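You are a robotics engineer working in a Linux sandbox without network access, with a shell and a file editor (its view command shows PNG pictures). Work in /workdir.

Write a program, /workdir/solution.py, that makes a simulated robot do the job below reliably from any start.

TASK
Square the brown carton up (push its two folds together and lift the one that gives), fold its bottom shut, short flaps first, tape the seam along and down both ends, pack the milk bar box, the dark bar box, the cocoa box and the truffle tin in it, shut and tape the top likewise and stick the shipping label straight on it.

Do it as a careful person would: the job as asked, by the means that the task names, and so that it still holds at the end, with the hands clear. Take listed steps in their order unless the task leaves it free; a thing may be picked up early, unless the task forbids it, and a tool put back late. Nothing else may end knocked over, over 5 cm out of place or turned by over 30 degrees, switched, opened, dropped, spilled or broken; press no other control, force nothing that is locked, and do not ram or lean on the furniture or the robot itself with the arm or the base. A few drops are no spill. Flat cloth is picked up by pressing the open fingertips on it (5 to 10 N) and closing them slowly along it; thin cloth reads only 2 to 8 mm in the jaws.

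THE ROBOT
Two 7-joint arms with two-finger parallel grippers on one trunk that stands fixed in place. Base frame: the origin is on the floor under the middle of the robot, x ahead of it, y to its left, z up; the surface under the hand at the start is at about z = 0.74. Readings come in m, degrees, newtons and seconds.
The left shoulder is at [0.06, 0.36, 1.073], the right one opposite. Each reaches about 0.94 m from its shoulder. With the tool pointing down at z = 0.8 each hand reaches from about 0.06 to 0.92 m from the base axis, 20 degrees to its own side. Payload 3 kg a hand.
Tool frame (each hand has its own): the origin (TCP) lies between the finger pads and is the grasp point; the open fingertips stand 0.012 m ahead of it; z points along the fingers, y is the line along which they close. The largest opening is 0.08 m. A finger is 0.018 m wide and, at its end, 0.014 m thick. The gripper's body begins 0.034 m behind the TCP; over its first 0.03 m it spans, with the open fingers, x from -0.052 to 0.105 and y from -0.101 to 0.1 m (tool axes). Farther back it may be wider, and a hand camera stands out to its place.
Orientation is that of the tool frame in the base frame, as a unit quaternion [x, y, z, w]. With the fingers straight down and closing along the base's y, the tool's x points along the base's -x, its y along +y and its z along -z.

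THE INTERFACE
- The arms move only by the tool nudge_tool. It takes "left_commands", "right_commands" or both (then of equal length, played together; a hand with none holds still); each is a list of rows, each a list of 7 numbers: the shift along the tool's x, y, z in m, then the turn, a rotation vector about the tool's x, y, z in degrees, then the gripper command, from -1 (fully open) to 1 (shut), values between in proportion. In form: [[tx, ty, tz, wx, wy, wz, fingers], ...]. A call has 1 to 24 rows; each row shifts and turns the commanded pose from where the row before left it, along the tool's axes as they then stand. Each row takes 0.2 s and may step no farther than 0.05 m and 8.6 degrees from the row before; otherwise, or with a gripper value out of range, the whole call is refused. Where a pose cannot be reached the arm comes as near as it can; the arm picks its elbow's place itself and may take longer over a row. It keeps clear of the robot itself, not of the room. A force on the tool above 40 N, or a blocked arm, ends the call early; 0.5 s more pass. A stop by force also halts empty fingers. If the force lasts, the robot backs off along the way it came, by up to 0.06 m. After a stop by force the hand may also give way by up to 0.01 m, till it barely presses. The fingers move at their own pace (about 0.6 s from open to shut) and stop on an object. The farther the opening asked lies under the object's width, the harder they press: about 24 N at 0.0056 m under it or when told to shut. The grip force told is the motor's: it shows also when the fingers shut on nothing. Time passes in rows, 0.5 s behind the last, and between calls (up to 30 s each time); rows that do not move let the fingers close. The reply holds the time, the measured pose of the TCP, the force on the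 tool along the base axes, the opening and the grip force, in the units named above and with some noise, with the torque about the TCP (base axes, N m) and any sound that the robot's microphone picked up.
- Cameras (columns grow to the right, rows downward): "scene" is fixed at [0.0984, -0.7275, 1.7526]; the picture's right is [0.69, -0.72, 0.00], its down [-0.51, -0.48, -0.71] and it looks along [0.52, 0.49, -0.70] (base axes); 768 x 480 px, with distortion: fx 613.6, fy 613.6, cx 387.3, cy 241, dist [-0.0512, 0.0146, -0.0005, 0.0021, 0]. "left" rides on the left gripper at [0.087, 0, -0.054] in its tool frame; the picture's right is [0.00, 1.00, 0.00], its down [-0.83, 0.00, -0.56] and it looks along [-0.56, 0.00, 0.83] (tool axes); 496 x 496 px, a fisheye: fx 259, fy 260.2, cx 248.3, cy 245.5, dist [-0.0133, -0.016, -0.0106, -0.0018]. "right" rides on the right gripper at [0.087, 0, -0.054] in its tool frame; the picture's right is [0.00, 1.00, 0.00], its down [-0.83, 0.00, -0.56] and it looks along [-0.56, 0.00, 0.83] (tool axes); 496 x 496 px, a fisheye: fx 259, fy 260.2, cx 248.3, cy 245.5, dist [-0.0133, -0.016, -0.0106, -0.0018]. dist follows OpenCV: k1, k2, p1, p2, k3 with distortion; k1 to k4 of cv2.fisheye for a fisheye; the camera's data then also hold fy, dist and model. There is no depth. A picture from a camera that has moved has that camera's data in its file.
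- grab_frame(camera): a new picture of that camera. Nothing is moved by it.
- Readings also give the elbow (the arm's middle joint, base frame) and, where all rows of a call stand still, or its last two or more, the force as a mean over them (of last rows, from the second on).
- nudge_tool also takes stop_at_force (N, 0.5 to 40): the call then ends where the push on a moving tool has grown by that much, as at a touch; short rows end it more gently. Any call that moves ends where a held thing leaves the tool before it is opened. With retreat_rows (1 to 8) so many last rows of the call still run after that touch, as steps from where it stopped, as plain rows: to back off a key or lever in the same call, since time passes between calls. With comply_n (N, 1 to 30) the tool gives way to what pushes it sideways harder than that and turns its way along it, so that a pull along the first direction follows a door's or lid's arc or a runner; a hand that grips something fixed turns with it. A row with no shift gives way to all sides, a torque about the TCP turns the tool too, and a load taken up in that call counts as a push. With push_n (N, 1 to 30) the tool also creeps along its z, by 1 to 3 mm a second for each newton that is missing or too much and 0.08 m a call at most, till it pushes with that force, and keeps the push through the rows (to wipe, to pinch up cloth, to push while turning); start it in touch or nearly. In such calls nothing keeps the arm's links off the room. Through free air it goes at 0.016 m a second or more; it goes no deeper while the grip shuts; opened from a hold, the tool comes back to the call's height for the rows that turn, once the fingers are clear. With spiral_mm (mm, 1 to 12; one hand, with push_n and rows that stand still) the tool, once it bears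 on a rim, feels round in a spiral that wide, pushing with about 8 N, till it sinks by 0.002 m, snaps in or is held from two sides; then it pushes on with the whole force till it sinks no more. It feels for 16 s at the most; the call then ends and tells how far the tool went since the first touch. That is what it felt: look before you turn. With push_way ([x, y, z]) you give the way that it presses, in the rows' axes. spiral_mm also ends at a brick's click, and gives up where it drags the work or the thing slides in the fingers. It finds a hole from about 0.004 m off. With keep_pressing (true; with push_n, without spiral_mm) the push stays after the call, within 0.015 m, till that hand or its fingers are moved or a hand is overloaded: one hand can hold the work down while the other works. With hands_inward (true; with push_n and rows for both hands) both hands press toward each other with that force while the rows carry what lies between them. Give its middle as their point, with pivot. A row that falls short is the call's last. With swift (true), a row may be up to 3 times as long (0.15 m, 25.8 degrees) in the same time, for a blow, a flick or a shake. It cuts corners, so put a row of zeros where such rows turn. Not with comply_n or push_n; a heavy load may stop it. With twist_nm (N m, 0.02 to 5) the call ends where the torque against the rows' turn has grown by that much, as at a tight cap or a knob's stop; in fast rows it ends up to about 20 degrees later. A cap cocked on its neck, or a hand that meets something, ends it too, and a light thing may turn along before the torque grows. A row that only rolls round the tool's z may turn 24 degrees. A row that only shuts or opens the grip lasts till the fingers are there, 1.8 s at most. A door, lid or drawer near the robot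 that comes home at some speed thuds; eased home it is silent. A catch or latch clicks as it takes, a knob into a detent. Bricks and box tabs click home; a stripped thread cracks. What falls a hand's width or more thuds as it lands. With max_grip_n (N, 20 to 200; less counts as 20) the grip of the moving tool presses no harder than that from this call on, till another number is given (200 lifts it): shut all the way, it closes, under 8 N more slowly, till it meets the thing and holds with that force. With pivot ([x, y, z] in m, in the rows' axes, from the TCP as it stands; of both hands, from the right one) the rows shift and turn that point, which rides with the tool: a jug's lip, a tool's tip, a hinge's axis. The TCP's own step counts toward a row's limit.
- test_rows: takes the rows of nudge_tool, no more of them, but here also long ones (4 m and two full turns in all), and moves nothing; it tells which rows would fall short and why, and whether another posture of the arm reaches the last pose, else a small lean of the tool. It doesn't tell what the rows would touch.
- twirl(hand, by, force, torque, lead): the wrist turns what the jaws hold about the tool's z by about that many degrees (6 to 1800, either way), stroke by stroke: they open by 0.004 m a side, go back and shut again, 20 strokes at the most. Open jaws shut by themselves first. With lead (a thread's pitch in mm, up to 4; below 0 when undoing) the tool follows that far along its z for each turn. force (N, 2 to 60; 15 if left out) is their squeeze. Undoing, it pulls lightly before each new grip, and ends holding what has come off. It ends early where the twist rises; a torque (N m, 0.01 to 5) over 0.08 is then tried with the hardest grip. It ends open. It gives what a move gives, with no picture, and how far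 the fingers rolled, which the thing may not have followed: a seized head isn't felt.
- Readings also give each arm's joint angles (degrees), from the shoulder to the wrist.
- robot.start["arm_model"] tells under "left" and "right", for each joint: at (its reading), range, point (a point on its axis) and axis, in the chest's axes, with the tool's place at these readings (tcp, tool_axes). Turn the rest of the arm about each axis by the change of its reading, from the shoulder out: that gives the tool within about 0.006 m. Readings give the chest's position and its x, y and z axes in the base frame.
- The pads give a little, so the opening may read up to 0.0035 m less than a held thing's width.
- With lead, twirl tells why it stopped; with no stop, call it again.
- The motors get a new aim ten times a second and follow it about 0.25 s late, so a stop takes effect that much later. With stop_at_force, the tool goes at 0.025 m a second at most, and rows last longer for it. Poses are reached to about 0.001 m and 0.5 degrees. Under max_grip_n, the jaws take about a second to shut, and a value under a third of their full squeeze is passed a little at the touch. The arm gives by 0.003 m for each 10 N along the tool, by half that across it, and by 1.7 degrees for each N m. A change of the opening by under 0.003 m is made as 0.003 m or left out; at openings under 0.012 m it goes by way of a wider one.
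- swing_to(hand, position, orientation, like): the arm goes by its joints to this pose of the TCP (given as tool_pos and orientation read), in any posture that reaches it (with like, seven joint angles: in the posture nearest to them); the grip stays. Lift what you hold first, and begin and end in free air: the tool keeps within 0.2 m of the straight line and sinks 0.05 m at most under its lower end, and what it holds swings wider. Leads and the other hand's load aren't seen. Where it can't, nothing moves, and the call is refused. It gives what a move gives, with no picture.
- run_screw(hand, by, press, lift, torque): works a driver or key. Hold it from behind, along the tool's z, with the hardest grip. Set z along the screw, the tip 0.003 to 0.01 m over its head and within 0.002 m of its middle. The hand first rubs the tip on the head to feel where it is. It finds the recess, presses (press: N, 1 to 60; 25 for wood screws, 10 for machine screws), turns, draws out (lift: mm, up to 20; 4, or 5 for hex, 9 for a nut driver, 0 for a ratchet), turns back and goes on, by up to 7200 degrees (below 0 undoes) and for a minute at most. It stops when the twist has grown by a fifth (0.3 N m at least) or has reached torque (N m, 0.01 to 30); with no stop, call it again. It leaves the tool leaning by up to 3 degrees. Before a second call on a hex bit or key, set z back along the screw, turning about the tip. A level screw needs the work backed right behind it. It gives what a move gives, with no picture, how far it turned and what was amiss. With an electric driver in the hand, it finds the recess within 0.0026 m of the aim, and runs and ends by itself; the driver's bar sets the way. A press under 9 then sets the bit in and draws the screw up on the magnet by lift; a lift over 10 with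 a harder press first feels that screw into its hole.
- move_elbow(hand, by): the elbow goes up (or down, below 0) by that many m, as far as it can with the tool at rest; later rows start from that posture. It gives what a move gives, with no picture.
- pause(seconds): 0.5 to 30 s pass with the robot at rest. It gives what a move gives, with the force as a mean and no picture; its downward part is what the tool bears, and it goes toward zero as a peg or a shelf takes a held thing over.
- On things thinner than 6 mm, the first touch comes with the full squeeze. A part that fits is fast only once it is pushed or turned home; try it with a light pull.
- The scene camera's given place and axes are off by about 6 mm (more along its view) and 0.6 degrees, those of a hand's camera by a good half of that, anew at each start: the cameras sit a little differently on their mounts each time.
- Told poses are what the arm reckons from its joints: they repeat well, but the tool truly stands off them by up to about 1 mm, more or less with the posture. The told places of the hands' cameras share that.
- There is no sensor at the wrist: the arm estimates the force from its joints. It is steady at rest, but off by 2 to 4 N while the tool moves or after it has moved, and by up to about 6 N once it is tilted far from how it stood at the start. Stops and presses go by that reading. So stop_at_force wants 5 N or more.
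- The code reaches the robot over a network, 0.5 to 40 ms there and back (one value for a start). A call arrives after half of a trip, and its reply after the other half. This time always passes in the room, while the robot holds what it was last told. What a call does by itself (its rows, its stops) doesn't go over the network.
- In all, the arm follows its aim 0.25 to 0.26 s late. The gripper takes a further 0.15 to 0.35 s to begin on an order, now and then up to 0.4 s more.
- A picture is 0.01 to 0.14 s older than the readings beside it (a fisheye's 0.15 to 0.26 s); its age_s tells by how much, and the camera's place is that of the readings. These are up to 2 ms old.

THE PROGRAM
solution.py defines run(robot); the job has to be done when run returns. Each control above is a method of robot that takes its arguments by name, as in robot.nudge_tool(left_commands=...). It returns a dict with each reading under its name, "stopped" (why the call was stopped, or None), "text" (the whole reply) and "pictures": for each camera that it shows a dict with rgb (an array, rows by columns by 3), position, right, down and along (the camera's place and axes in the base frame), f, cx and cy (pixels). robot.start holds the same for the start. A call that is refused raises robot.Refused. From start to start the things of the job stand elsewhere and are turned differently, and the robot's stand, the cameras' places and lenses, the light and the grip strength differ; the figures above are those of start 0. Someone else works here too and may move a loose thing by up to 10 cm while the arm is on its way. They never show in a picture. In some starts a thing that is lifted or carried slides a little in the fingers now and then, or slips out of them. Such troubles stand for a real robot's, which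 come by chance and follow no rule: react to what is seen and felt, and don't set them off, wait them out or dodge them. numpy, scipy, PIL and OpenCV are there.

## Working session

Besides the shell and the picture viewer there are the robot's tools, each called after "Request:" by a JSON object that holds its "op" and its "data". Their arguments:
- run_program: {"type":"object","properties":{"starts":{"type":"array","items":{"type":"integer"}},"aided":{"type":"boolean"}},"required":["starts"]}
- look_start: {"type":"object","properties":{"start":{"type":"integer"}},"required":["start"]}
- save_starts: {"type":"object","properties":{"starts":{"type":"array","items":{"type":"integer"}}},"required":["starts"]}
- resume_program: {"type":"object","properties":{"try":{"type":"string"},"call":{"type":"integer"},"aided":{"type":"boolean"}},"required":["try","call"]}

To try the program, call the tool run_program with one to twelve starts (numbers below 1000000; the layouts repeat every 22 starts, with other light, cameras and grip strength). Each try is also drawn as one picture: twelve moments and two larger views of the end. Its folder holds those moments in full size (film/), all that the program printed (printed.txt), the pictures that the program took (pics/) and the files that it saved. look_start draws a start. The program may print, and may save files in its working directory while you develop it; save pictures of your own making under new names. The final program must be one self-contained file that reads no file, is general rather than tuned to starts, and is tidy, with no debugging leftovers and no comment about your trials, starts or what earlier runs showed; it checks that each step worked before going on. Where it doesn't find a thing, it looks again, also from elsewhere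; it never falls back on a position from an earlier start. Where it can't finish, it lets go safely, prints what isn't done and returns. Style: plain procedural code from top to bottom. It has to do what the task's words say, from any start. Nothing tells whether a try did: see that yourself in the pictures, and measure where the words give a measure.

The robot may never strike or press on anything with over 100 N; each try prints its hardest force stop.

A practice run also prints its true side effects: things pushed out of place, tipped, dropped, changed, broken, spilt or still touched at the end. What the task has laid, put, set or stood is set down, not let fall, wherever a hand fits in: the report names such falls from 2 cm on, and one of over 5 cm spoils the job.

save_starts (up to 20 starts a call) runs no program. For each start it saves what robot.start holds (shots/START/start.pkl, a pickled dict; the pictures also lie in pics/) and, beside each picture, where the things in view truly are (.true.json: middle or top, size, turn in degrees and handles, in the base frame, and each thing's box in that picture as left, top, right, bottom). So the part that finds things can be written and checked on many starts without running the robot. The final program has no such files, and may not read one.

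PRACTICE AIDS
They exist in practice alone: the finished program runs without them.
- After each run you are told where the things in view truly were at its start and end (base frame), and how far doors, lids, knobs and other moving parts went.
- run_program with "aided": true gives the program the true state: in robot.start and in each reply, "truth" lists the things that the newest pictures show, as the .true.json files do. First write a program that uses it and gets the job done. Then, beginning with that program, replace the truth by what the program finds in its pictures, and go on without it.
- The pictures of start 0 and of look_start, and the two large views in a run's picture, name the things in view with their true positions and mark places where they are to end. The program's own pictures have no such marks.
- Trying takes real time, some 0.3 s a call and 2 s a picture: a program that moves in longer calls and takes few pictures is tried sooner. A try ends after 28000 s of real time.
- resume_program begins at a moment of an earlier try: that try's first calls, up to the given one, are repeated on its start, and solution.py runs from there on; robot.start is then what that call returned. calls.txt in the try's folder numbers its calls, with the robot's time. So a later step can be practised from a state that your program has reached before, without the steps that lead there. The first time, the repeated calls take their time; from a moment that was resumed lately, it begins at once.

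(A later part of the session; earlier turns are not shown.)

```bash
cd /workdir; cat src/core.py
```

```text
"""Erect a flat carton, tape its bottom, pack four goods, tape its top and label it."""
import math
import re

import cv2
import numpy as np
from scipy.optimize import least_squares
from scipy.spatial.transform import Rotation

X, Y, Z = np.eye(3)
HANDS = ('left', 'right')
TABLE = 0.74
S = {}  # what is known of the robot and of the things on the table


class Trouble(Exception):
    """A step did not go as planned."""


# ---------------------------------------------------------------- poses: (place, axes)

def vec(*a):
    return np.array(a, float)


def unit(v):
    return v / np.linalg.norm(v, axis=-1, keepdims=True)


def sin(deg):
    return math.sin(math.radians(deg))


def cos(deg):
    return math.cos(math.radians(deg))


def rot(axis, deg):
    K = np.array([[0, -axis[2], axis[1]], [axis[2], 0, -axis[0]], [-axis[1], axis[0], 0]])
    return np.eye(3) + sin(deg) * K + (1 - cos(deg)) * K @ K


def turn_between(A, B):
    """Rotation vector in degrees, in A's axes, that turns A into B."""
    return np.degrees(Rotation.from_matrix(A.T @ B).as_rotvec())


def axes(z, y):
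    z = unit(z)
    y = unit(y - z * (y @ z))
    return np.column_stack([np.cross(y, z), y, z])


def on(frame, pose):
    return frame[0] + frame[1] @ pose[0], frame[1] @ pose[1]


def shifted(pose, by):
    return pose[0] + by, pose[1]


def backed(pose, by):
    return shifted(pose, -by * pose[1][:, 2])


def at_height(pose, z):
    return vec(pose[0][0], pose[0][1], z), pose[1]


def upright(place, z=TABLE):
    """The frame of a thing at place = (x, y, yaw)."""
    return vec(place[0], place[1], z), rot(Z, place[2])


def blend(a, b, k):
    turn = Rotation.from_rotvec(np.radians(turn_between(a[1], b[1])) * k).as_matrix()
    return a[0] + (b[0] - a[0]) * k, a[1] @ turn


def span(a, b, step):
    return np.linspace(a, b, math.ceil(abs(b - a) / step) + 1)


# ---------------------------------------------------------------- the arms' kinematics

def forward(hand, q):
    """The tool's pose, and the joints' points and axes, at the joint angles q."""
    model = S['model'][hand]
    R, t, points, lines = np.eye(3), S['chest'], [], []
    for angle, point, axis in zip(q - model['at'], model['point'], unit(model['axis'])):
        points.append(R @ point + t)
        lines.append(R @ axis)
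        turn = rot(axis, angle)
        t, R = t + R @ (point - turn @ point), R @ turn
    return (R @ model['tcp'] + t, R @ model['tool_axes'].T), np.array(points), np.array(lines)


def solve(hand, pose, seed, spare=1.0):
    """Joint angles near the seed that reach the pose with room to spare, or None."""
    low, high = S['model'][hand]['range'].T + spare * np.array([(5, 5, 5, 26, 5, 5, 12), (-5, -5, -5, -6, -5, -5, -12)])
    q = np.clip(seed, low, high)
    for _ in range(40):
        (p, R), points, lines = forward(hand, q)
        miss = np.r_[pose[0] - p, 0.3 * Rotation.from_matrix(pose[1] @ R.T).as_rotvec()]
        if np.linalg.norm(miss) < 5e-4:
            return q
        J = np.vstack([np.cross(lines, p - points).T, 0.3 * lines.T])
        for _ in range(2):
            dq = np.degrees(J.T @ np.linalg.solve(J @ J.T + 2e-4 * np.eye(6), miss))
            J = J * ~((dq < 0) & (q <= low) | (dq > 0) & (q >= high))
        q = np.clip(q + dq * min(1, 20 / (np.abs(dq).max() + 1e-9)), low, high)
    return None


def posture(hand, pose, spare=1.0):
    """The most natural joint angles for a hand that points roughly down, or None."""
    mirror = 1 if hand == 'left' else -1
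    reach = pose[0] - S['chest'] - S['model'][hand]['point'][0]
    bearing = mirror * math.degrees(math.atan2(reach[1], reach[0]))
    roll = mirror * math.degrees(math.atan2(-pose[1][1, 0], -pose[1][0, 0])) - bearing
    return solve(hand, pose, vec(-bearing, 30, 0, 100, 0, 55, (roll + 225) % 360 - 225), spare)


# ---------------------------------------------------------------- moving

def call(name, **arguments):
    """Use one of the robot's controls and note what it tells."""
    try:
        reply = getattr(S['robot'], name)(**arguments)
    except S['robot'].Refused as refusal:
        raise Trouble('%s was refused: %s' % (name, refusal))
    note(reply)
    return reply


def note(reply):
    S['heard'] += ' '.join(re.findall(r'heard:.*', reply['text']))
    if 'left_tool_pos' in reply:
        S['reply'] = reply
        for hand in HANDS:
            S['at'][hand] = vec(*reply[hand + '_tool_pos']), Rotation.from_quat(reply[hand + '_orientation']).as_matrix()
    log_reply(reply)  # DEV


def reading(hand, name):
    return np.array(S['reply']['%s_%s' % (hand, name)])


def go(left=None, right=None, step=0.045, turn=8.0, touch=None):
    """Lead the hands through their lists of poses, in step with each other.

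    With touch (N) the move ends at such a contact; the result tells whether it ran to its end."""
    ways = {hand: [S['aim'][hand]] + list(way) for hand, way in zip(HANDS, (left, right)) if way}
    stations = []
    for leg in zip(*[zip(way, way[1:]) for way in ways.values()]):
        count = max(max(np.linalg.norm(b[0] - a[0]) / step, np.linalg.norm(turn_between(a[1], b[1])) / turn) for a, b in leg)
        count = max(1, math.ceil(count - 1e-6))
        stations += [{hand: blend(a, b, (i + 1) / count) for hand, (a, b) in zip(ways, leg)} for i in range(count)]
    while stations:
        rows = {}
        for hand in ways:
            poses = [S['aim'][hand]] + [station[hand] for station in stations[:24]]
            jaws = float(np.clip(1 - S['jaws'][hand] / 0.04, -1, 1))
            rows[hand + '_commands'] = [[*map(float, a[1].T @ (b[0] - a[0])), *map(float, turn_between(a[1], b[1])), jaws]
                                        for a, b in zip(poses, poses[1:])]
        reply = call('nudge_tool', **rows, **({'stop_at_force': touch} if touch else {}))
        short = re.search(r'out of reach.*?row (\d+)', reply['text'])
        if not reply['stopped'] and not short:
            S['aim'].update(stations[:24][-1])
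            stations = stations[24:]
            continue
        S['aim'].update({hand: S['at'][hand] for hand in ways})
        if reply['stopped']:
            if touch and not short:
                return False
            raise Trouble('a move was stopped: %s' % reply['stopped'])
        row = int(short.group(1))
        if max(np.linalg.norm(stations[row - 1][hand][0] - S['at'][hand][0]) for hand in ways) > 0.012:
            raise Trouble('a pose is out of reach')
        rest = {hand: [station[hand] for station in stations[row:]] for hand in ways}
        return go(**rest, step=step, turn=turn, touch=touch) if stations[row:] else True
    return True


def go_one(hand, *way, **options):
    return go(**{hand: way}, **options)


def go_both(*pairs, **options):
    return go([pair[0] for pair in pairs], [pair[1] for pair in pairs], **options)


def set_jaws(**openings):
    """Open or shut the named hands' jaws where they stand."""
    S['jaws'].update(openings)
    go(**{hand: [S['aim'][hand]] * 4 for hand in openings})


def settle(hand):
    """In free air: make up for what the hand stands off the pose that it was led to."""
    pose, S['aim'][hand] = S['aim'][hand], S['at'][hand]
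    if np.linalg.norm(pose[0] - S['at'][hand][0]) > 0.001 or np.linalg.norm(turn_between(pose[1], S['at'][hand][1])) > 0.4:
        go_one(hand, pose)


def travel(hand, pose, like=None):
    """Go straight through free air to a pose, turning the way round that the wrist allows."""
    goal = posture(hand, pose, 0.4) if like is None else solve(hand, pose, vec(*like), 0.4)
    if goal is None:
        raise Trouble('the %s arm cannot reach a pose' % hand)
    q, p = reading(hand, 'joint angles'), S['aim'][hand][0]
    shares = np.linspace(0, 1, 2 + int(np.abs(goal - q).max() / 20))[1:-1]
    go_one(hand, *[(p + (pose[0] - p) * k, forward(hand, q + (goal - q) * k)[0][1]) for k in shares], pose)
    if np.abs(goal - reading(hand, 'joint angles')).max() > (25 if like else 50):
        log('swing', hand, pose[0], reading(hand, 'joint angles').astype(int), goal.astype(int))  # DEV
        reply = call('swing_to', hand=hand, position=pose[0].tolist(), like=goal.tolist(),
                     orientation=Rotation.from_matrix(pose[1]).as_quat().tolist())
        if reply['stopped']:
            S['aim'][hand] = S['at'][hand]
            raise Trouble('a swing was stopped: %s' % reply['stopped'])
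    S['aim'][hand] = S['at'][hand]


def camera_pose(target, bearing, tilt, distance):
    """The tool's pose that has its camera look at the target along a bearing, tilted up from straight down."""
    level = rot(Z, bearing)
    along = level @ vec(sin(tilt), 0, -cos(tilt))
    R = axes(along, level @ Y) @ axes(vec(-0.56, 0, 0.83), Y).T
    return target - along * distance - R @ vec(0.087, 0, -0.054), R
```

```bash
cd /workdir; sed -n 1,400p src/job.py
```

```text
# ---------------------------------------------------------------- the carton
# Its frame lies amid the walls: x along the long walls away from the robot, y to the left, z toward
# the flaps that are worked on. A flap's angle is 0 when it goes on straight from its wall, 90 when shut.

FLAT_PLACE = vec(0.655, -0.215, 0)
LYING_PLACE = vec(0.68, -0.22, 30)
STANDING_PLACE = vec(0.67, -0.215, -45)
SHUT_PLACE = vec(0.685, -0.2, -18)
TURNED_PLACE = vec(0.65, -0.19, -5)
PACK_PLACE = vec(0.64, -0.163, -35)
CLEAR_HEIGHT = 0.1


def box_frame(place=None, raised=0.0):
    box = S['box']
    return upright(box['place'] if place is None else place, TABLE + (0.0522 if box['floored'] else 0.126) + raised)


def lying_frame(place, a):
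    R = rot(Z, place[2]) @ np.column_stack([-Y, Z, -X])
    return vec(place[0], place[1], TABLE) + R @ vec(0.075 * cos(a), 0.0036 + 0.075 * sin(a), 0), R


def hinge(side):
    """The middle of the hinge of the flap on the wall whose outward normal is side."""
    return side * 0.112 + Z * 0.047 if side[0] else side * 0.0767 + Z * 0.051


def watch_pose(hand, target):
    return camera_pose(target, -45 if hand == 'left' else 45, 42, 0.45)


def rise(*hands):
    """Take the hands straight up, above the carton."""
    top = TABLE + S['ceiling'] + 0.03
    go(**{hand: [at_height(S['aim'][hand], max(top, S['aim'][hand][0][2]))] for hand in hands})


def watch(target):
    """Both hands withdraw and look at the target from their own sides."""
    rise(*HANDS)
    S['jaws'].update(left=0.08, right=0.08)
    for hand in HANDS:
        travel(hand, watch_pose(hand, target))
    return [picture(hand) for hand in HANDS]


def stand_by(hand):
    """Take a hand out of the other's way."""
    rise(hand)
    travel(hand, (vec(0.5, 0.4 if hand == 'left' else -0.45, 1.08), axes(-Z, Y)))


def look_at_box(**expected):
    S['box'].update(expected)
    S['box'] = find_box(watch(box_frame()[0]), S['box'])


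def approach(pair, opening):
    """Both hands go above their poses."""
    top = TABLE + S['ceiling'] + 0.04
    S['jaws'].update(left=opening, right=opening)
    for hand, pose in reversed(list(zip(HANDS, pair))):
        travel(hand, at_height(pose, max(top, pose[0][2])))


# ---------------------------------------------------------------- squaring the carton up

def place_flat():
    """Slide the flat carton, under the right hand's fingertips, to where both hands reach its folds."""
    def press(place, height):
        return on(upright(place), (vec(0, -0.075, 0.012 + height), axes(-Z, Y)))

    for _ in range(5):
        flat = find_flat(watch(vec(0.7, -0.27, TABLE + 0.05)))
        log('flat', flat)  # DEV
        miss = np.abs(flat - FLAT_PLACE)
        if miss[:2].max() < 0.01 and miss[2] < 4:
            return flat
        travel('right', press(flat, 0.12))
        go_one('right', press(flat, 0.025))
        go_one('right', press(flat, 0.0), touch=6)
        height = S['at']['right'][0][2] - TABLE - 0.012 - 0.003
        go_one('right', press(flat, height), press(FLAT_PLACE, height), step=0.01, turn=2)
    raise Trouble('the flat carton could not be slid into place')


def fold_poses(place, a, rock=0.0, apart=0.0, below=0.012, raised=0.0):
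    """Fingers against the two folds of the lying carton, opened to the angle a and rocked on its corner."""
    board = 0.0036
    corner = vec(-0.11, board * max(cos(rock), cos(a - rock) if rock > 17 else 0))
    left = corner + 0.22 * vec(cos(rock), sin(rock))
    right = corner + 0.15 * vec(-cos(a - rock), sin(a - rock))
    out = board * max(sin(a - rock), sin(rock)) + apart + 0.009
    frame = upright(place, TABLE + raised)
    return [on(frame, (vec(0, left[0] + out, left[1] - board + 0.013), axes(-Z, X))),
            on(frame, (vec(0, right[0] - out, max(0.001, right[1] - below) + 0.012), axes(-Z, -X)))]


def open_flat(flat, squeeze):
    """Push the two folds together, lift the one that gives and open the carton past square."""
    def popping(a):
        left, right = fold_poses(flat, a, apart=-np.interp(a, [8, 26], [squeeze, 0.002]), below=0.007)
        return shifted(left, -0.0007 * Z), right

    def low(apart):
        left, right = fold_poses(flat, 0, apart=apart)
        return shifted(left, -0.0007 * Z), shifted(right, 0.001 * Z)

    above = fold_poses(flat, 0, apart=0.012, raised=0.1)
    approach(above, 0.08)
    go_both(fold_poses(flat, 0, apart=0.012, raised=0.01))
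    go_both(low(0.012), low(0), step=0.003)
    go_both(popping(2), step=0.002)
    go_both(*[popping(a) for a in span(2, 26, 1.1)])
    S['ceiling'] = 0.27
    go_both(*[fold_poses(flat, a, max(0, a - 47), -0.001) for a in span(26, 96, 3)])
    go_both(*[fold_poses(flat + (LYING_PLACE - flat) * k, 96, 49, -0.001, raised=0.003) for k in span(0, 1, 0.1)])
    go_both(*[fold_poses(LYING_PLACE, a, max(0, a - 49), -0.001) for a in span(96, 45, 3)])
    go_both(fold_poses(LYING_PLACE, 40, apart=0.015))
    S['ceiling'] = 0.14


def flap_pinch(side, a, along, lean=0, bend=0):
    """Jaws on the rim of the left (side 1) or right (-1) long flap, bent outward by bend."""
    B = rot(X, -side * bend)
    root = vec(side * 0.075 * cos(a) + along, side * 0.075 * sin(a), 0.051)
    return root + B @ vec(0, side * 0.0018, 0.063), B @ rot(Y, lean) @ axes(-Z, Y)


def check_pinch(*hands):
    for hand in hands:
        if not 0.0012 < reading(hand, 'finger_gap') < 0.007:
            raise Trouble('the %s jaws missed the flap' % hand)


def stand_up(place, a):
    """Take the lying carton by its upper bottom flap and stand it on its top flaps."""
    start, end = lying_frame(place, a), upright(STANDING_PLACE, TABLE + 0.126)
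    pinch = flap_pinch(1, a, -0.075 * cos(a))
    entry = on(start, (pinch[0], rot(X, -12) @ pinch[1]))
    stand_by('left')
    S['jaws']['right'] = 0.05
    travel('right', shifted(backed(entry, 0.07), 0.2 * Z), like=(-37, 27, 18, 151, 129, 82, -93))
    go_one('right', backed(entry, 0.06), entry, step=0.02)
    set_jaws(right=0)
    check_pinch('right')
    S['ceiling'] = 0.26
    way = []
    for k in span(0, 1, 0.067)[1:]:
        R = rot(Z, (STANDING_PLACE[2] + 90 - place[2]) * k) @ rot(start[1][:, 0], -90 * k) @ start[1]
        height = 0.127 * sin(90 * k) + (0.075 * sin(a) + 0.004) * cos(90 * k) + 0.012
        way.append(on(at_height((start[0] + (end[0] - start[0]) * k, R), TABLE + height), pinch))
    go_one('right', *way)
    check_pinch('right')
    go_one('right', on(end, pinch), step=0.003)
    set_jaws(right=0.03)
    S['box'] = {'place': STANDING_PLACE, 'a': a + 9, 'floored': False, 'flaps': vec(0, 0, 0, 0)}


def long_pinches(frame, a, bends=(0, 0)):
    return [on(frame, flap_pinch(side, a, -side * 0.075, -side * 22, bend)) for side, bend in zip((1, -1), bends)]


def pinch_long_flaps():
    pair = long_pinches(box_frame(), S['box']['a'], -S['box']['flaps'][2:])
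    approach([backed(pose, 0.05) for pose in pair], 0.04)
    go_both([backed(pose, 0.05) for pose in pair])
    go_both(pair, step=0.02)
    set_jaws(left=0, right=0)
    check_pinch(*HANDS)


def slide_by_flaps(place, a, bends=(0, 0), raised=0.0):
    start = S['box']['place']
    go_both(*[long_pinches(box_frame(start + (place - start) * k, raised), a, bends) for k in span(0, 1, 0.1)],
            long_pinches(box_frame(place), a, bends))
    S['box']['place'] = place


def splay_long_flaps(bends):
    """Bend the pinched flaps outward, so that they stay out of the way, and let go of them."""
    frame, a = box_frame(), S['box']['a']
    start, rest = -S['box']['flaps'][2:], 0.556 * (bends - 10)
    go_both(*[long_pinches(frame, a, start + (bends - start) * k) for k in span(0, 1, 0.08)])
    go_both(*[long_pinches(frame, a, bends + (rest - bends) * k) for k in span(0, 1, 0.2)])
    S['box']['flaps'][2:] = -rest
    release_flaps()


def release_flaps():
    set_jaws(left=0.04, right=0.04)
    go_both([backed(S['aim'][hand], 0.05) for hand in HANDS])


def set_square():
    """Fold the walls past square, so that they spring back to it, and bring the carton to where it is shut."""
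    pinch_long_flaps()
    frame = box_frame(raised=0.004)
    go_both(*[long_pinches(frame, a) for a in span(S['box']['a'], 135, 3)])
    call('pause', seconds=5)
    go_both(*[long_pinches(frame, a) for a in span(135, 89, 4)])
    S['box']['a'] = 89
    slide_by_flaps(SHUT_PLACE, 89, raised=0.004)
    check_pinch(*HANDS)
    splay_long_flaps(vec(62, 62))


# ---------------------------------------------------------------- folding the flaps

def flap_push(side, angle, lean, radius, out=0.0, face=1):
    """Fingers, leaning outward, against a flap's outer (1) or inner (-1) face, or its rim where that comes first."""
    along, normal = cos(angle) * Z - sin(angle) * side, face * (cos(angle) * side + sin(angle) * Z)
    z, x = -cos(lean) * Z - sin(lean) * side, cos(lean) * side - sin(lean) * Z
    if face * (angle + lean) < 0:
        tip = hinge(side) + 0.075 * along + 0.0018 * normal + face * 0.009 * x + (0.075 - radius) * z
    else:
        tip = hinge(side) + radius * along + normal * (0.0018 + 0.009 * abs(x @ normal))
    return on(box_frame(), (tip - 0.012 * z + face * out * side, axes(z, np.cross(z, x))))


def fold_short_flaps():
    """Both hands crease the short flaps well past shut, so that they stay low."""
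    def pair(angle, out=0.0):
        radius = np.interp(angle, [30, 130], [0.06, 0.044])
        return [flap_push(-X, angle, np.interp(angle, [-20, 20], [10, 22]), radius, out), flap_push(X, angle, 0, radius, out)]

    start = min(S['box']['flaps'][:2].min(), -5)
    approach(pair(start, 0.012), 0.05)
    go_both(pair(start, 0.012), step=0.02)
    go_both(*[pair(angle) for angle in span(start, 135, 5)])
    go_both(*[pair(angle) for angle in span(135, 55, 10)])
    look_at_box(flaps=np.r_[65, 65, S['box']['flaps'][2:]])


def fold_long_flaps():
    """The right hand holds the short flaps down while the left folds its long flap; then the right folds its own."""
    def push(side, angle, out=0.0):
        pose = flap_push(side, angle, np.interp(angle, [-10, 70], [10, 30]), np.interp(angle, [45, 120], [0.058, 0.03]), out)
        return shifted(pose, -0.025 * box_frame()[1][:, 0])

    def hold(height):
        return on(box_frame(), (vec(0, -0.05, height + 0.012), axes(-Z, -X)))

    left, right = np.minimum(S['box']['flaps'][2:], -10)
    approach([push(Y, left, 0.015), hold(0.14)], 0.06)
    S['jaws']['right'] = 0.08
    go_both([push(Y, left, 0.015), hold(0.09)], step=0.02)
    go_one('right', hold(0.044), step=0.01)
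    go_one('left', *[push(Y, angle) for angle in span(left, 90, 5)], shifted(push(Y, 90), -0.002 * Z))
    above = at_height(push(-Y, right, 0.025), hold(0.14)[0][2])
    go_one('right', hold(0.14), above, push(-Y, right, 0.025), step=0.03)
    go_one('right', *[push(-Y, angle) for angle in span(right, 90, 5)])
    call('pause', seconds=2)
    go_both(*[(push(Y, angle), push(-Y, angle)) for angle in span(90, 30, 10)], (push(Y, 30, 0.04), push(-Y, 30, 0.04)))
    look_at_box(flaps=vec(75, 75, 48, 48))


# ---------------------------------------------------------------- taping
# The gun's frame: x toward its nose, y toward the roll's side, z along the roller's axle.

GUN_GRASP = vec(-0.037, -0.016, 0.002), axes(vec(sin(16), 0, -cos(16)), Y)
GUN_POSTURE = (-10, 32, 9, 93, 85, 61, 46)
CORNER = 0.012 * math.pi / 2
SEAM = 0.2272
END_STRETCHES = np.array([(0.006, 0.015), (0.026, 0.036), (0.044, 0.049)])


def gun_grasp(place):
    return on(upright(place, TABLE + 0.029), GUN_GRASP)


def take_gun():
    S['jaws']['right'] = 0.06
    for _ in range(4):
        grasp = gun_grasp(S['gun'])
        travel('right', at_height(backed(grasp, 0.12), max(S['aim']['right'][0][2], TABLE + 0.15)))
        go_one('right', backed(grasp, 0.12), backed(grasp, 0.05))
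        seen = find_gun([picture('right')], S['gun'])
        moved, S['gun'] = np.abs(seen - S['gun']), seen
        if moved[:2].max() < 0.008 and moved[2] < 4:
            grasp = gun_grasp(seen)
            if go_one('right', backed(grasp, 0.04), grasp, touch=10):
                set_jaws(right=0)
                log('gun grip', dev('right'))  # DEV
                if 0.017 < reading('right', 'finger_gap') < 0.026:
                    go_one('right', shifted(grasp, 0.03 * Z), step=0.01)
                    go_one('right', shifted(grasp, 0.15 * Z), step=0.02)
                    return
                set_jaws(right=0.06)
        go_one('right', backed(S['aim']['right'], 0.06))
    raise Trouble('the tape gun could not be taken')


def lay_gun(place):
    grasp = gun_grasp(place)
    travel('right', shifted(grasp, 0.25 * Z))
    go_one('right', shifted(grasp, 0.025 * Z), step=0.03)
    go_one('right', shifted(grasp, -0.001 * Z), step=0.004)
    set_jaws(right=0.06)
    go_one('right', backed(grasp, 0.1))
    S['gun'] = place


def roller_pose(run, slope, press):
    """The hand's pose with the roller pressed on the seam, run from the far top edge, the nose down by slope."""
    radius = 0.012 - press
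    far, near = np.clip(run / CORNER, 0, 1) * 90, np.clip((run - CORNER - SEAM) / CORNER, 0, 1) * 90
    along = np.clip(run - CORNER, 0, SEAM)
    down = max(-run, run - 2 * CORNER - SEAM, 0)
    roller = vec(SEAM / 2 - along + radius * cos(far + near), 0, 0.0528 - down + radius * sin(far + near))
    R = rot(Y, slope) @ rot(X, 90)
    return on(on(box_frame(), (roller - R @ vec(0.1415, -0.0505, 0), R)), GUN_GRASP)


def roll_on(start, end, slope, press, most, more):
    """Roll over a stretch, and again with more press until the tape is heard to run; returns that press."""
    log('  before', S['heard'])  # DEV
    go_one('right', roller_pose(start, slope, press), roller_pose(end, slope, press), step=0.004)
    while 'rip' not in S['heard']:
        press += more
        if press > most:
            raise Trouble('the tape does not stick')
        go_one('right', roller_pose(start, slope, press), roller_pose(end, slope, press), step=0.003)
    log('  roll %.3f press %.4f' % (end, press), dev('right', box_frame()[1]), S['heard'])  # DEV
    S['heard'] = ''
    return press


def tape_seam():
    """The left hand holds the flaps shut while the right runs the gun up the far wall, along the seam and down."""
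    frame = box_frame()

    def end_hold(height):
        return on(frame, (vec(-0.08, 0, height) + rot(Y, -25) @ vec(0, 0, 0.0158), rot(Y, -25) @ axes(-Z, Y)))

    def side_hold(height, out=0.05):
        R = rot(X, -35) @ axes(-Z, X)
        return on(frame, (vec(-0.03, out, height + 0.005) - 0.012 * R[:, 2], R))

    take_gun()
    ready = roller_pose(-0.049, 78, -0.025)
    aside = shifted(ready, frame[1] @ vec(-0.03, -0.2, 0.04))
    go_one('right', at_height(S['aim']['right'], TABLE + 0.27))
    travel('right', aside, like=GUN_POSTURE)
    S['jaws']['left'] = 0.06
    travel('left', end_hold(0.15))
    go_one('left', end_hold(0.11))
    go_one('left', end_hold(0.052), step=0.008)
    S['jaws']['left'] = 0.03
    go_one('left', end_hold(0.052), end_hold(0.047), step=0.001)
    log('hold', dev('left'))  # DEV
    go_one('right', shifted(ready, frame[1] @ vec(0, -0.1, 0)), ready, step=0.03)
    settle('right')
    S['heard'] = ''
    picture('right'); picture('scene'); log(tflaps(), TRUTH.get('red tape gun'), on(S['at']['right'], (-GUN_GRASP[1].T @ GUN_GRASP[0], np.eye(3)))[0])  # DEV
    press = 0.006
    for start, end in reversed(END_STRETCHES):
        press = roll_on(-end, -start, 78, press, 0.03, 0.003)
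    go_one('right', *[roller_pose(run, 78, -0.001) for run in span(-0.004, CORNER + 0.002, 0.003)], step=0.004)
    press = 0.001
    marks = CORNER + np.linspace(0, SEAM, 13)
    for i, (start, end) in enumerate(zip(marks, marks[1:])):
        press = roll_on(start + 0.005, end - 0.005, 70, press, 0.012, 0.0015)
        if i == 3:
            go_one('left', end_hold(0.075), step=0.01)
            S['jaws']['left'] = 0.06
            go_one('left', shifted(end_hold(0.08), 0.1 * frame[1][:, 1]), side_hold(0.08, 0.09), side_hold(0.06))
            go_one('left', side_hold(0.043), step=0.004)
            log('side hold', dev('left'))  # DEV
    edge = CORNER + SEAM
    go_one('right', *[roller_pose(edge - 0.004, slope, -0.002) for slope in span(70, 6, 4)])
    go_one('right', *[roller_pose(run, 6, -0.002) for run in span(edge, edge + CORNER + 0.003, 0.003)])
    press = 0.002
    for start, end in edge + CORNER + END_STRETCHES:
        press = roll_on(start, end, 6, press, 0.02, 0.002)
    picture('left'); picture('right')  # DEV
    S['heard'] = ''
    for slope in span(30, 58, 4):
        go_one('right', roller_pose(end, slope, 0.003), turn=4)
        if 'snap' in S['heard']:
            break
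    log('cut', slope, S['heard'])  # DEV
    away = roller_pose(end, slope, -0.02)
    go_one('right', away, shifted(away, 0.08 * Z), step=0.02)
    go_one('left', side_hold(0.07), step=0.01)
    rise('left')
    travel('left', watch_pose('left', frame[0]))
    go_one('right', shifted(roller_pose(edge, 70, -0.06), frame[1] @ vec(0.05, -0.2, 0)))
    lay_gun(S['gun'])
    look_at_box(flaps=vec(90, 90, 90, 90))


# ---------------------------------------------------------------- turning the carton over

def turn_over():
    """Clamp the long walls between both hands' fingertips and roll the carton onto its taped bottom."""
    start = S['box']['place']
```

```bash
cd /workdir; sed -n 400,770p src/job.py
```

```text
    start = S['box']['place']

    def clamp(angle, press=0.004, lift=0.02, tilt=None):
        place = start + (TURNED_PLACE - start) * angle / 180
        height = 0.1136 * sin(angle) + max(0.126 * cos(angle), -0.053 * cos(angle)) + lift
        frame = on(upright(place, TABLE + height), (np.zeros(3), rot(Y, angle)))
        tilt = np.interp(angle, [20, 160], [10, -10]) if tilt is None else tilt
        pair = []
        for side in (1, -1):
            z, x = -side * cos(tilt) * Y - sin(tilt) * Z, side * sin(tilt) * Y - cos(tilt) * Z
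            edge = 0.009 * np.sign(tilt)
            tip = vec(0, side * (0.0785 - press), edge - 0.008) + edge * x
            pair.append(on(frame, (tip - 0.012 * z, axes(z, np.cross(z, x)))))
        return pair

    wide = clamp(0, -0.03, 0)
    S['jaws'].update(left=0.08, right=0.08)
    for hand, pose, like in zip(HANDS, wide, ((18, 60, 13, 66, 61, 68, -119), (-9, 22, 2, 128, 89, 61, -147))):
        travel(hand, shifted(backed(pose, 0.02), 0.2 * Z), like=like)
    go_both(wide)
    go_both(clamp(0, lift=0), step=0.004)
    log('clamp', dev('left'), dev('right'))  # DEV
    go_both(clamp(0), step=0.005)
    go_both(*[clamp(angle) for angle in span(0, 180, 4.5)])
    go_both(*[clamp(180, tilt=tilt) for tilt in span(-10, -25, 2)])
    go_both(clamp(180, lift=0.001, tilt=-25), step=0.004)
    go_both(clamp(180, -0.02, 0.001, -25), step=0.005)
    go_both([backed(S['aim'][hand], 0.04) for hand in HANDS])
    S['ceiling'] = 0.2
    look_at_box(place=TURNED_PLACE, floored=True, flaps=vec(0, 0, 0, 0))


def open_top():
    """Bring the carton to where the left hand can fill it and bend its top flaps outward."""
    def pair(angle, out=0.0):
        return [flap_push(side, angle, lean, 0.055, out, -1) for side, lean in ((-X, 22), (X, 0))]

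    pinch_long_flaps()
    slide_by_flaps(PACK_PLACE, S['box']['a'])
    splay_long_flaps(vec(62, 80))
    look_at_box()
    approach(pair(0, 0.012), 0.05)
    go_both(pair(0, 0.012), step=0.02)
    go_both(*[pair(angle) for angle in span(0, -90, 6)])
    go_both(*[pair(angle) for angle in span(-90, -30, 10)])
    look_at_box(flaps=np.r_[-44, -44, S['box']['flaps'][2:]])


# ---------------------------------------------------------------- the goods

GOODS = ('milk bar box', 'dark bar box', 'cocoa box', 'truffle tin')
# How each is packed: the grasp's pitch and place on it, then its place, droop and roll in the carton.
PACKING = {'milk bar box': (29, -0.021, 0.034, vec(0.061, -0.016, 0.0072), 13, 18),
           'dark bar box': (29, -0.021, 0.034, vec(-0.061, -0.016, 0.0072), 13, -18),
           'cocoa box': (34, -0.031, 0.034, vec(0, -0.011, 0.0036), 24, 0),
           'truffle tin': (20, 0.0, 0.031, vec(0, -0.007, 0.0396), 0, 0)}


def half_size(name):
    return vec(0.0285, 0.0285, 0.0185) if 'tin' in name else vec(0.045, 0.026, 0.018)


def block(low, high, pitch=0.012):
    """Points all over the faces of a block."""
    grid = np.stack(np.meshgrid(*[span(a, b, pitch) for a, b in zip(low, high)]), -1).reshape(-1, 3)
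    return grid[((grid == low) | (grid == high)).any(1)]


def hand_points(opening):
    parts = [block((-0.02, -0.101, -0.1), (0.02, 0.101, -0.034), 0.02), block((-0.052, -0.016, -0.078), (-0.028, 0.016, -0.042)),
             block((0.069, -0.013, -0.082), (0.105, 0.013, -0.048)), block((-0.045, -0.045, -0.2), (0.045, 0.045, -0.107), 0.03)]
    for z in span(-0.034, 0.012, 0.008):
        out = opening / 2 + np.interp(z, [-0.02, -0.006, 0.012], [0.026, 0.017, 0.014])
        parts.append([(x, side * y, z) for x in (-0.01, 0.01) for y in (opening / 2, out) for side in (1, -1)])
    return np.vstack(parts)


def clearance(points, solids):
    """The least distance of the points from the solids, each a frame with half sizes."""
    least = 1.0
    for (p, R), half in solids:
        over = np.abs((points - p) @ R) - half
        least = min(least, (np.linalg.norm(np.maximum(over, 0), axis=1) + np.minimum(over.max(1), 0)).min())
    return least


def solids_near(name, goods, carton):
    """What the hand has to keep clear of at a good: the other goods, the feeder and the open carton."""
    solids = [(upright(place, TABLE + 0.018), half_size(other)) for other, place in goods.items() if other != name]
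    label = upright(S['label'])
    solids += [(shifted(label, label[1] @ vec(0.026, 0, 0.0375)), vec(0.06, 0.06, 0.0375)),
               (shifted(label, 0.07 * Z), vec(0.06, 0.04, 0.008))]
    if carton is not None:
        frame = upright(carton)
        solids += [(shifted(frame, 0.053 * Z), vec(0.114, 0.079, 0.053)),
                   (shifted(frame, 0.138 * Z), vec(0.112, 0.116, 0.034)), (shifted(frame, 0.13 * Z), vec(0.168, 0.076, 0.03))]
    return solids


def grasp_on(pitch, along, height, roll=0, yaw=0):
    return on((np.zeros(3), rot(Z, yaw)), (vec(along, 0, height), rot(X, roll) @ rot(Y, -pitch) @ np.diag([1.0, -1, -1])))


def grasp_yaws(name):
    return range(0, 360, 20 if 'tin' in name else 180)


def packing_grasps(name):
    return [grasp_on(*PACKING[name][:3], yaw=yaw) for yaw in grasp_yaws(name)]


def moving_grasps(name):
    return [grasp_on(pitch, along, height, roll, yaw) for height, roll in ((0.027, 0), (0.034, 0), (0.034, 9), (0.034, -9))
            for pitch in (0, 25) for along in ((0,) if 'tin' in name else (0, -0.02, 0.02)) for yaw in grasp_yaws(name)]


def grasp_room(name, pose, solids):
    points = hand_points(2 * half_size(name)[1] + 0.016) @ pose[1].T + pose[0]
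    return clearance(np.vstack([points, points + 0.04 * Z, points + 0.09 * Z]), solids)


def best_grasp(name, place, grasps, solids):
    """The first grasp with ample room, else the one with the most, that the left arm reaches; or None."""
    poses = [on(upright(place), grasp) for grasp in grasps]
    rooms = [min(grasp_room(name, pose, solids), 0.012) for pose in poses]
    for i in sorted(range(len(grasps)), key=lambda i: -rooms[i]):
        if rooms[i] > 0.003 and all(posture('left', shifted(poses[i], up * Z)) is not None for up in (0, 0.22)):
            return grasps[i]
    return None


def outline(name, place):
    half = half_size(name)
    frame = upright(place)
    return block((-half[0], -half[1], 0.017), (half[0], half[1], 0.019)) @ frame[1].T + frame[0]


def lies_well(name, goods, carton):
    """Is this good out of the way of the work on the carton, and can it be taken for packing?"""
    return (outline(name, goods[name])[:, 1].min() > 0.0
            and best_grasp(name, goods[name], packing_grasps(name), solids_near(name, goods, carton)) is not None)


def free_place(name, grasp, present):
    """The nearest place where this good, held by this grasp, can be set down and lies well."""
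    goods, (near, left) = S['goods'], S['edges']
    solids = solids_near(name, goods, present)
    flat = [] if present is not None else [(on(upright(S['flat']), (vec(0, -0.075, 0.018), np.eye(3))), vec(0.127, 0.185, 0.02))]
    others = [other for other in goods if other != name and lies_well(other, goods, PACK_PLACE)]
    places = [vec(x, y, goods[name][2] + yaw) for x in span(near + 0.04, 0.86, 0.025) for y in span(0.06, left - 0.04, 0.025)
              for yaw in range(-150, 181, 30)]
    for place in sorted(places, key=lambda p: np.linalg.norm(p[:2] - goods[name][:2]) + 4e-4 * abs(p[2] - goods[name][2])):
        rim, pose, after = outline(name, place), on(upright(place), grasp), {**goods, name: place}
        if (rim[:, 0].min() > near + 0.01 and rim[:, 1].max() < left - 0.01 and clearance(rim, solids + flat) > 0.02
                and grasp_room(name, pose, solids) > 0.005 and lies_well(name, after, PACK_PLACE)
                and best_grasp(name, place, [grasp], solids) is not None
                and all(lies_well(other, after, PACK_PLACE) for other in others)):
            return place
    return None


def take_good(name, grasp):
    """Take a good off the table; False if it is not where it was, or is not caught."""
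    width = 2 * half_size(name)[1]
    pose = on(upright(S['goods'][name]), grasp)
    S['jaws']['left'] = width + 0.016
    travel('left', at_height(pose, TABLE + S['ceiling'] + 0.06))
    go_one('left', shifted(pose, 0.04 * Z), step=0.03)
    seen = find_good([picture('left')], name, S['goods'][name])
    moved, S['goods'][name] = np.abs(seen - S['goods'][name]), seen
    if moved[:2].max() < 0.006 and moved[2] < 6:
        pose = on(upright(seen), grasp)
        if go_one('left', shifted(pose, 0.03 * Z), pose, touch=8):
            set_jaws(left=0)
            if abs(reading('left', 'finger_gap') - width) < 0.004:
                return True
            set_jaws(left=width + 0.016)
    rise('left')
    return False


def move_good(name, present=None):
    """Set a good down where it lies well; False if there is no way to do so now."""
    grasp = best_grasp(name, S['goods'][name], moving_grasps(name), solids_near(name, S['goods'], present))
    place = None if grasp is None else free_place(name, grasp, present)
    log('move', name, S['goods'][name], '->', place)  # DEV
    if place is None:
        return False
    if take_good(name, grasp):
        pose = on(upright(place), grasp)
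        rise('left')
        travel('left', at_height(pose, S['aim']['left'][0][2]))
        go_one('left', shifted(pose, 0.012 * Z), step=0.03)
        go_one('left', shifted(pose, -0.001 * Z), touch=8)
        set_jaws(left=2 * half_size(name)[1] + 0.014)
        S['goods'][name] = place
        rise('left')
    look_at_goods()
    return True


def goods_view():
    travel('left', camera_pose(vec(0.71, 0.12, TABLE), 0, 22, 0.4))
    return picture('left')


def look_at_goods():
    views = [goods_view()]
    S['goods'] = {name: find_good(views, name, place) for name, place in S['goods'].items()}


def make_room():
    """Move the goods that lie where the carton is worked on, or too near to be taken beside it."""
    for _ in range(10):
        astray = [name for name in GOODS if not lies_well(name, S['goods'], PACK_PLACE)]
        if not any(move_good(name) for name in astray):
            break
    log('astray', astray)  # DEV


def packing_pose(name, raised):
    """The hand's pose with the good at its place in the carton; raised, it is nearer the middle and more upright."""
    pitch, along, height, spot, droop, roll = PACKING[name]
    lowest = half_size(name)[0] * sin(droop) + half_size(name)[1] * abs(sin(roll)) * cos(droop)
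    spot = spot * vec(np.interp(raised, [0.01, 0.04, 0.15], [1, 0.9, 0.6]), 1, 1) + (lowest + raised - 0.0522) * Z
    R = rot(Z, -90) @ rot(Y, np.interp(raised, [0.06, 0.15], [droop, 5])) @ rot(X, np.interp(raised, [0.04, 0.15], [roll, max(roll, 3)]))
    return on(on(box_frame(), (spot, R)), grasp_on(pitch, along, height))


def pack(name):
    for _ in range(5):
        look_at_goods()
        grasp = best_grasp(name, S['goods'][name], packing_grasps(name), solids_near(name, S['goods'], S['box']['place']))
        if grasp is None:
            if not move_good(name, S['box']['place']):
                break
        elif take_good(name, grasp):
            rise('left')
            above = at_height(packing_pose(name, 0.15), TABLE + 0.235)
            travel('left', (vec(0.62, 0.1, TABLE + 0.3), above[1]))
            go_one('left', above)
            go_one('left', packing_pose(name, 0.06), packing_pose(name, 0.04), packing_pose(name, 0.01), step=0.02)
            ok = go_one('left', packing_pose(name, -0.001), touch=6)
            picture('left'); log('placed', name, ok, dev('left'), TRUTH[name]['centre'], TRUTH[name]['tilt'], tflaps())  # DEV
            set_jaws(left=2 * half_size(name)[1] + 0.01)
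            go_one('left', packing_pose(name, 0.04), packing_pose(name, 0.06), above, step=0.03)
            del S['goods'][name]
            picture('left'); log('   ', TRUTH[name]['centre'], TRUTH[name]['tilt'])  # DEV
            look_at_box()
            return
    raise Trouble('the %s could not be packed' % name)


# ---------------------------------------------------------------- the label

def label_pinch(frame, along, up, pitch):
    """The left hand's pose at the near end of the label, whose frame is given, pitched down toward it."""
    return on(frame, (vec(along, 0, up), axes(vec(cos(pitch), 0, -sin(pitch)), vec(sin(pitch), 0, cos(pitch)))))


def take_label():
    """Pinch the end that hangs over the feeder and peel the label off."""
    frame = upright(S['label'], TABLE + 0.075)
    S['jaws']['left'] = 0.03
    travel('left', label_pinch(frame, -0.13, 0.2, 40), like=(45, 25, -35, 118, -25, 0, -45))
    go_one('left', label_pinch(frame, -0.09, 0.007, 40))
    settle('left')
    go_one('left', label_pinch(frame, -0.051, 0.007, 40), step=0.01)
    S['jaws']['left'] = 0.018
    go_one('left', label_pinch(frame, -0.041, 0.02, 40), step=0.002)
    set_jaws(left=0)
    lab('shut')  # DEV
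    go_one('left', label_pinch(frame, -0.036, 0.067, 40), label_pinch(frame, -0.03, 0.12, 40), step=0.005)
    go_one('left', label_pinch(frame, -0.06, 0.17, 40))


def stick_label():
    """Lay the label along the left long flap, pin its far end, let go of the near one and press all of it on."""
    def dab(along, height, lean=0):
        R = rot(Y, lean) @ axes(-Z, -Y)
        return on(frame, (vec(along, 0, height + 0.009 * sin(lean)) - 0.012 * R[:, 2], R))

    take_label()
    frame = on(box_frame(), (vec(0, 0.036, 0.0528), np.eye(3)))
    go_one('left', label_pinch(frame, -0.011, 0.13, 40))
    settle('left')
    go_one('left', *[label_pinch(frame, *way) for way in ((-0.011, 0.08, 40), (-0.028, 0.06, 45), (-0.039, 0.033, 50))], step=0.005)
    lab('laid')  # DEV
    S['jaws']['right'] = 0.04
    travel('right', shifted(dab(0.05, 0.1, 10), -0.2 * frame[1][:, 1]))
    go_one('right', dab(0.06, 0.05, 12), dab(0.04, 0.01, 12), step=0.03)
    go_one('right', dab(0.04, -0.005, 12), step=0.003)
    lab('pinned', ('left',)); log(dev('right'))  # DEV
    set_jaws(left=0.02)
    lab('open', ('left',))  # DEV
    go_one('left', label_pinch(frame, -0.055, 0.033, 50), step=0.004)
    lab('back', ('left',))  # DEV
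    go_one('left', label_pinch(frame, -0.09, 0.04, 50), step=0.004)
    lab('off', ('left',))  # DEV
    go_one('left', shifted(label_pinch(frame, -0.1, 0.06, 50), 0.2 * frame[1][:, 1]))
    stand_by('left')
    lab('left away', ('left',))  # DEV
    go_one('right', dab(0.04, 0.008, 12), dab(0.03, 0.03))
    lab('right away', ('left',))  # DEV
    for along in span(0.028, -0.046, 0.019):
        go_one('right', dab(along, 0.012), dab(along, -0.005), dab(along, -0.005), dab(along, 0.012), step=0.004)
        lab('dab %.3f' % along, ('left',))  # DEV
    look_at_box()
    lab('end'); tilt_test()  # DEV


# ---------------------------------------------------------------- the job

def survey():
    views = {hand: [] for hand in HANDS}
    for hand, side in zip(HANDS, (1, -1)):
        go_one(hand, at_height(S['aim'][hand], max(1.05, S['aim'][hand][0][2])))
    for hand, side, target in (('right', -1, vec(0.76, -0.42, TABLE)), ('left', 1, vec(0.74, 0.1, TABLE))):
        for bearing, tilt in ((50, 30), (-55, 45), (0, 48), (0, 15)):
            travel(hand, camera_pose(target, side * bearing, tilt, 0.42))
            views[hand].append(picture(hand))
    calibrate(views)
    S['edges'] = find_edges(views['left'][-1])
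    S['flat'] = find_flat(views['right'])
    S['gun'] = S['gun_home'] = find_gun(views['right'])
    S['label'] = find_label(views['left'])
    S['goods'] = {name: find_good(views['left'], name) for name in GOODS}


def pop_open():
    open_flat(place_flat(), 0.0165)


def square_up():
    place, a = find_lying(watch(vec(*LYING_PLACE[:2], TABLE + 0.05) - 0.05 * Y), (LYING_PLACE, 41))
    log('lying', place, a)  # DEV
    stand_up(place, a)
    look_at_box()


def square():
    set_square()
    look_at_box()


def bring_back():
    pinch_long_flaps()
    slide_by_flaps(SHUT_PLACE, S['box']['a'], -S['box']['flaps'][2:])
    release_flaps()
    look_at_box()


STEPS = [survey, make_room, pop_open, square_up, square, fold_short_flaps, fold_long_flaps, tape_seam, turn_over, open_top,
         *[(lambda name=name: pack(name)) for name in GOODS], fold_short_flaps, bring_back, fold_long_flaps, tape_seam, stick_label]


def run(robot):
    S.update(robot=robot, at={}, heard='', ceiling=0.08, chest=vec(*robot.start['chest position']), jaws=dict(left=0.08, right=0.08))
    S['model'] = {hand: {key: np.array(value) for key, value in (robot.start.get('arm_model') or MODEL)[hand].items()} for hand in HANDS}
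    note(robot.start)
    S['aim'] = dict(S['at'])
    dev_run(STEPS)
```

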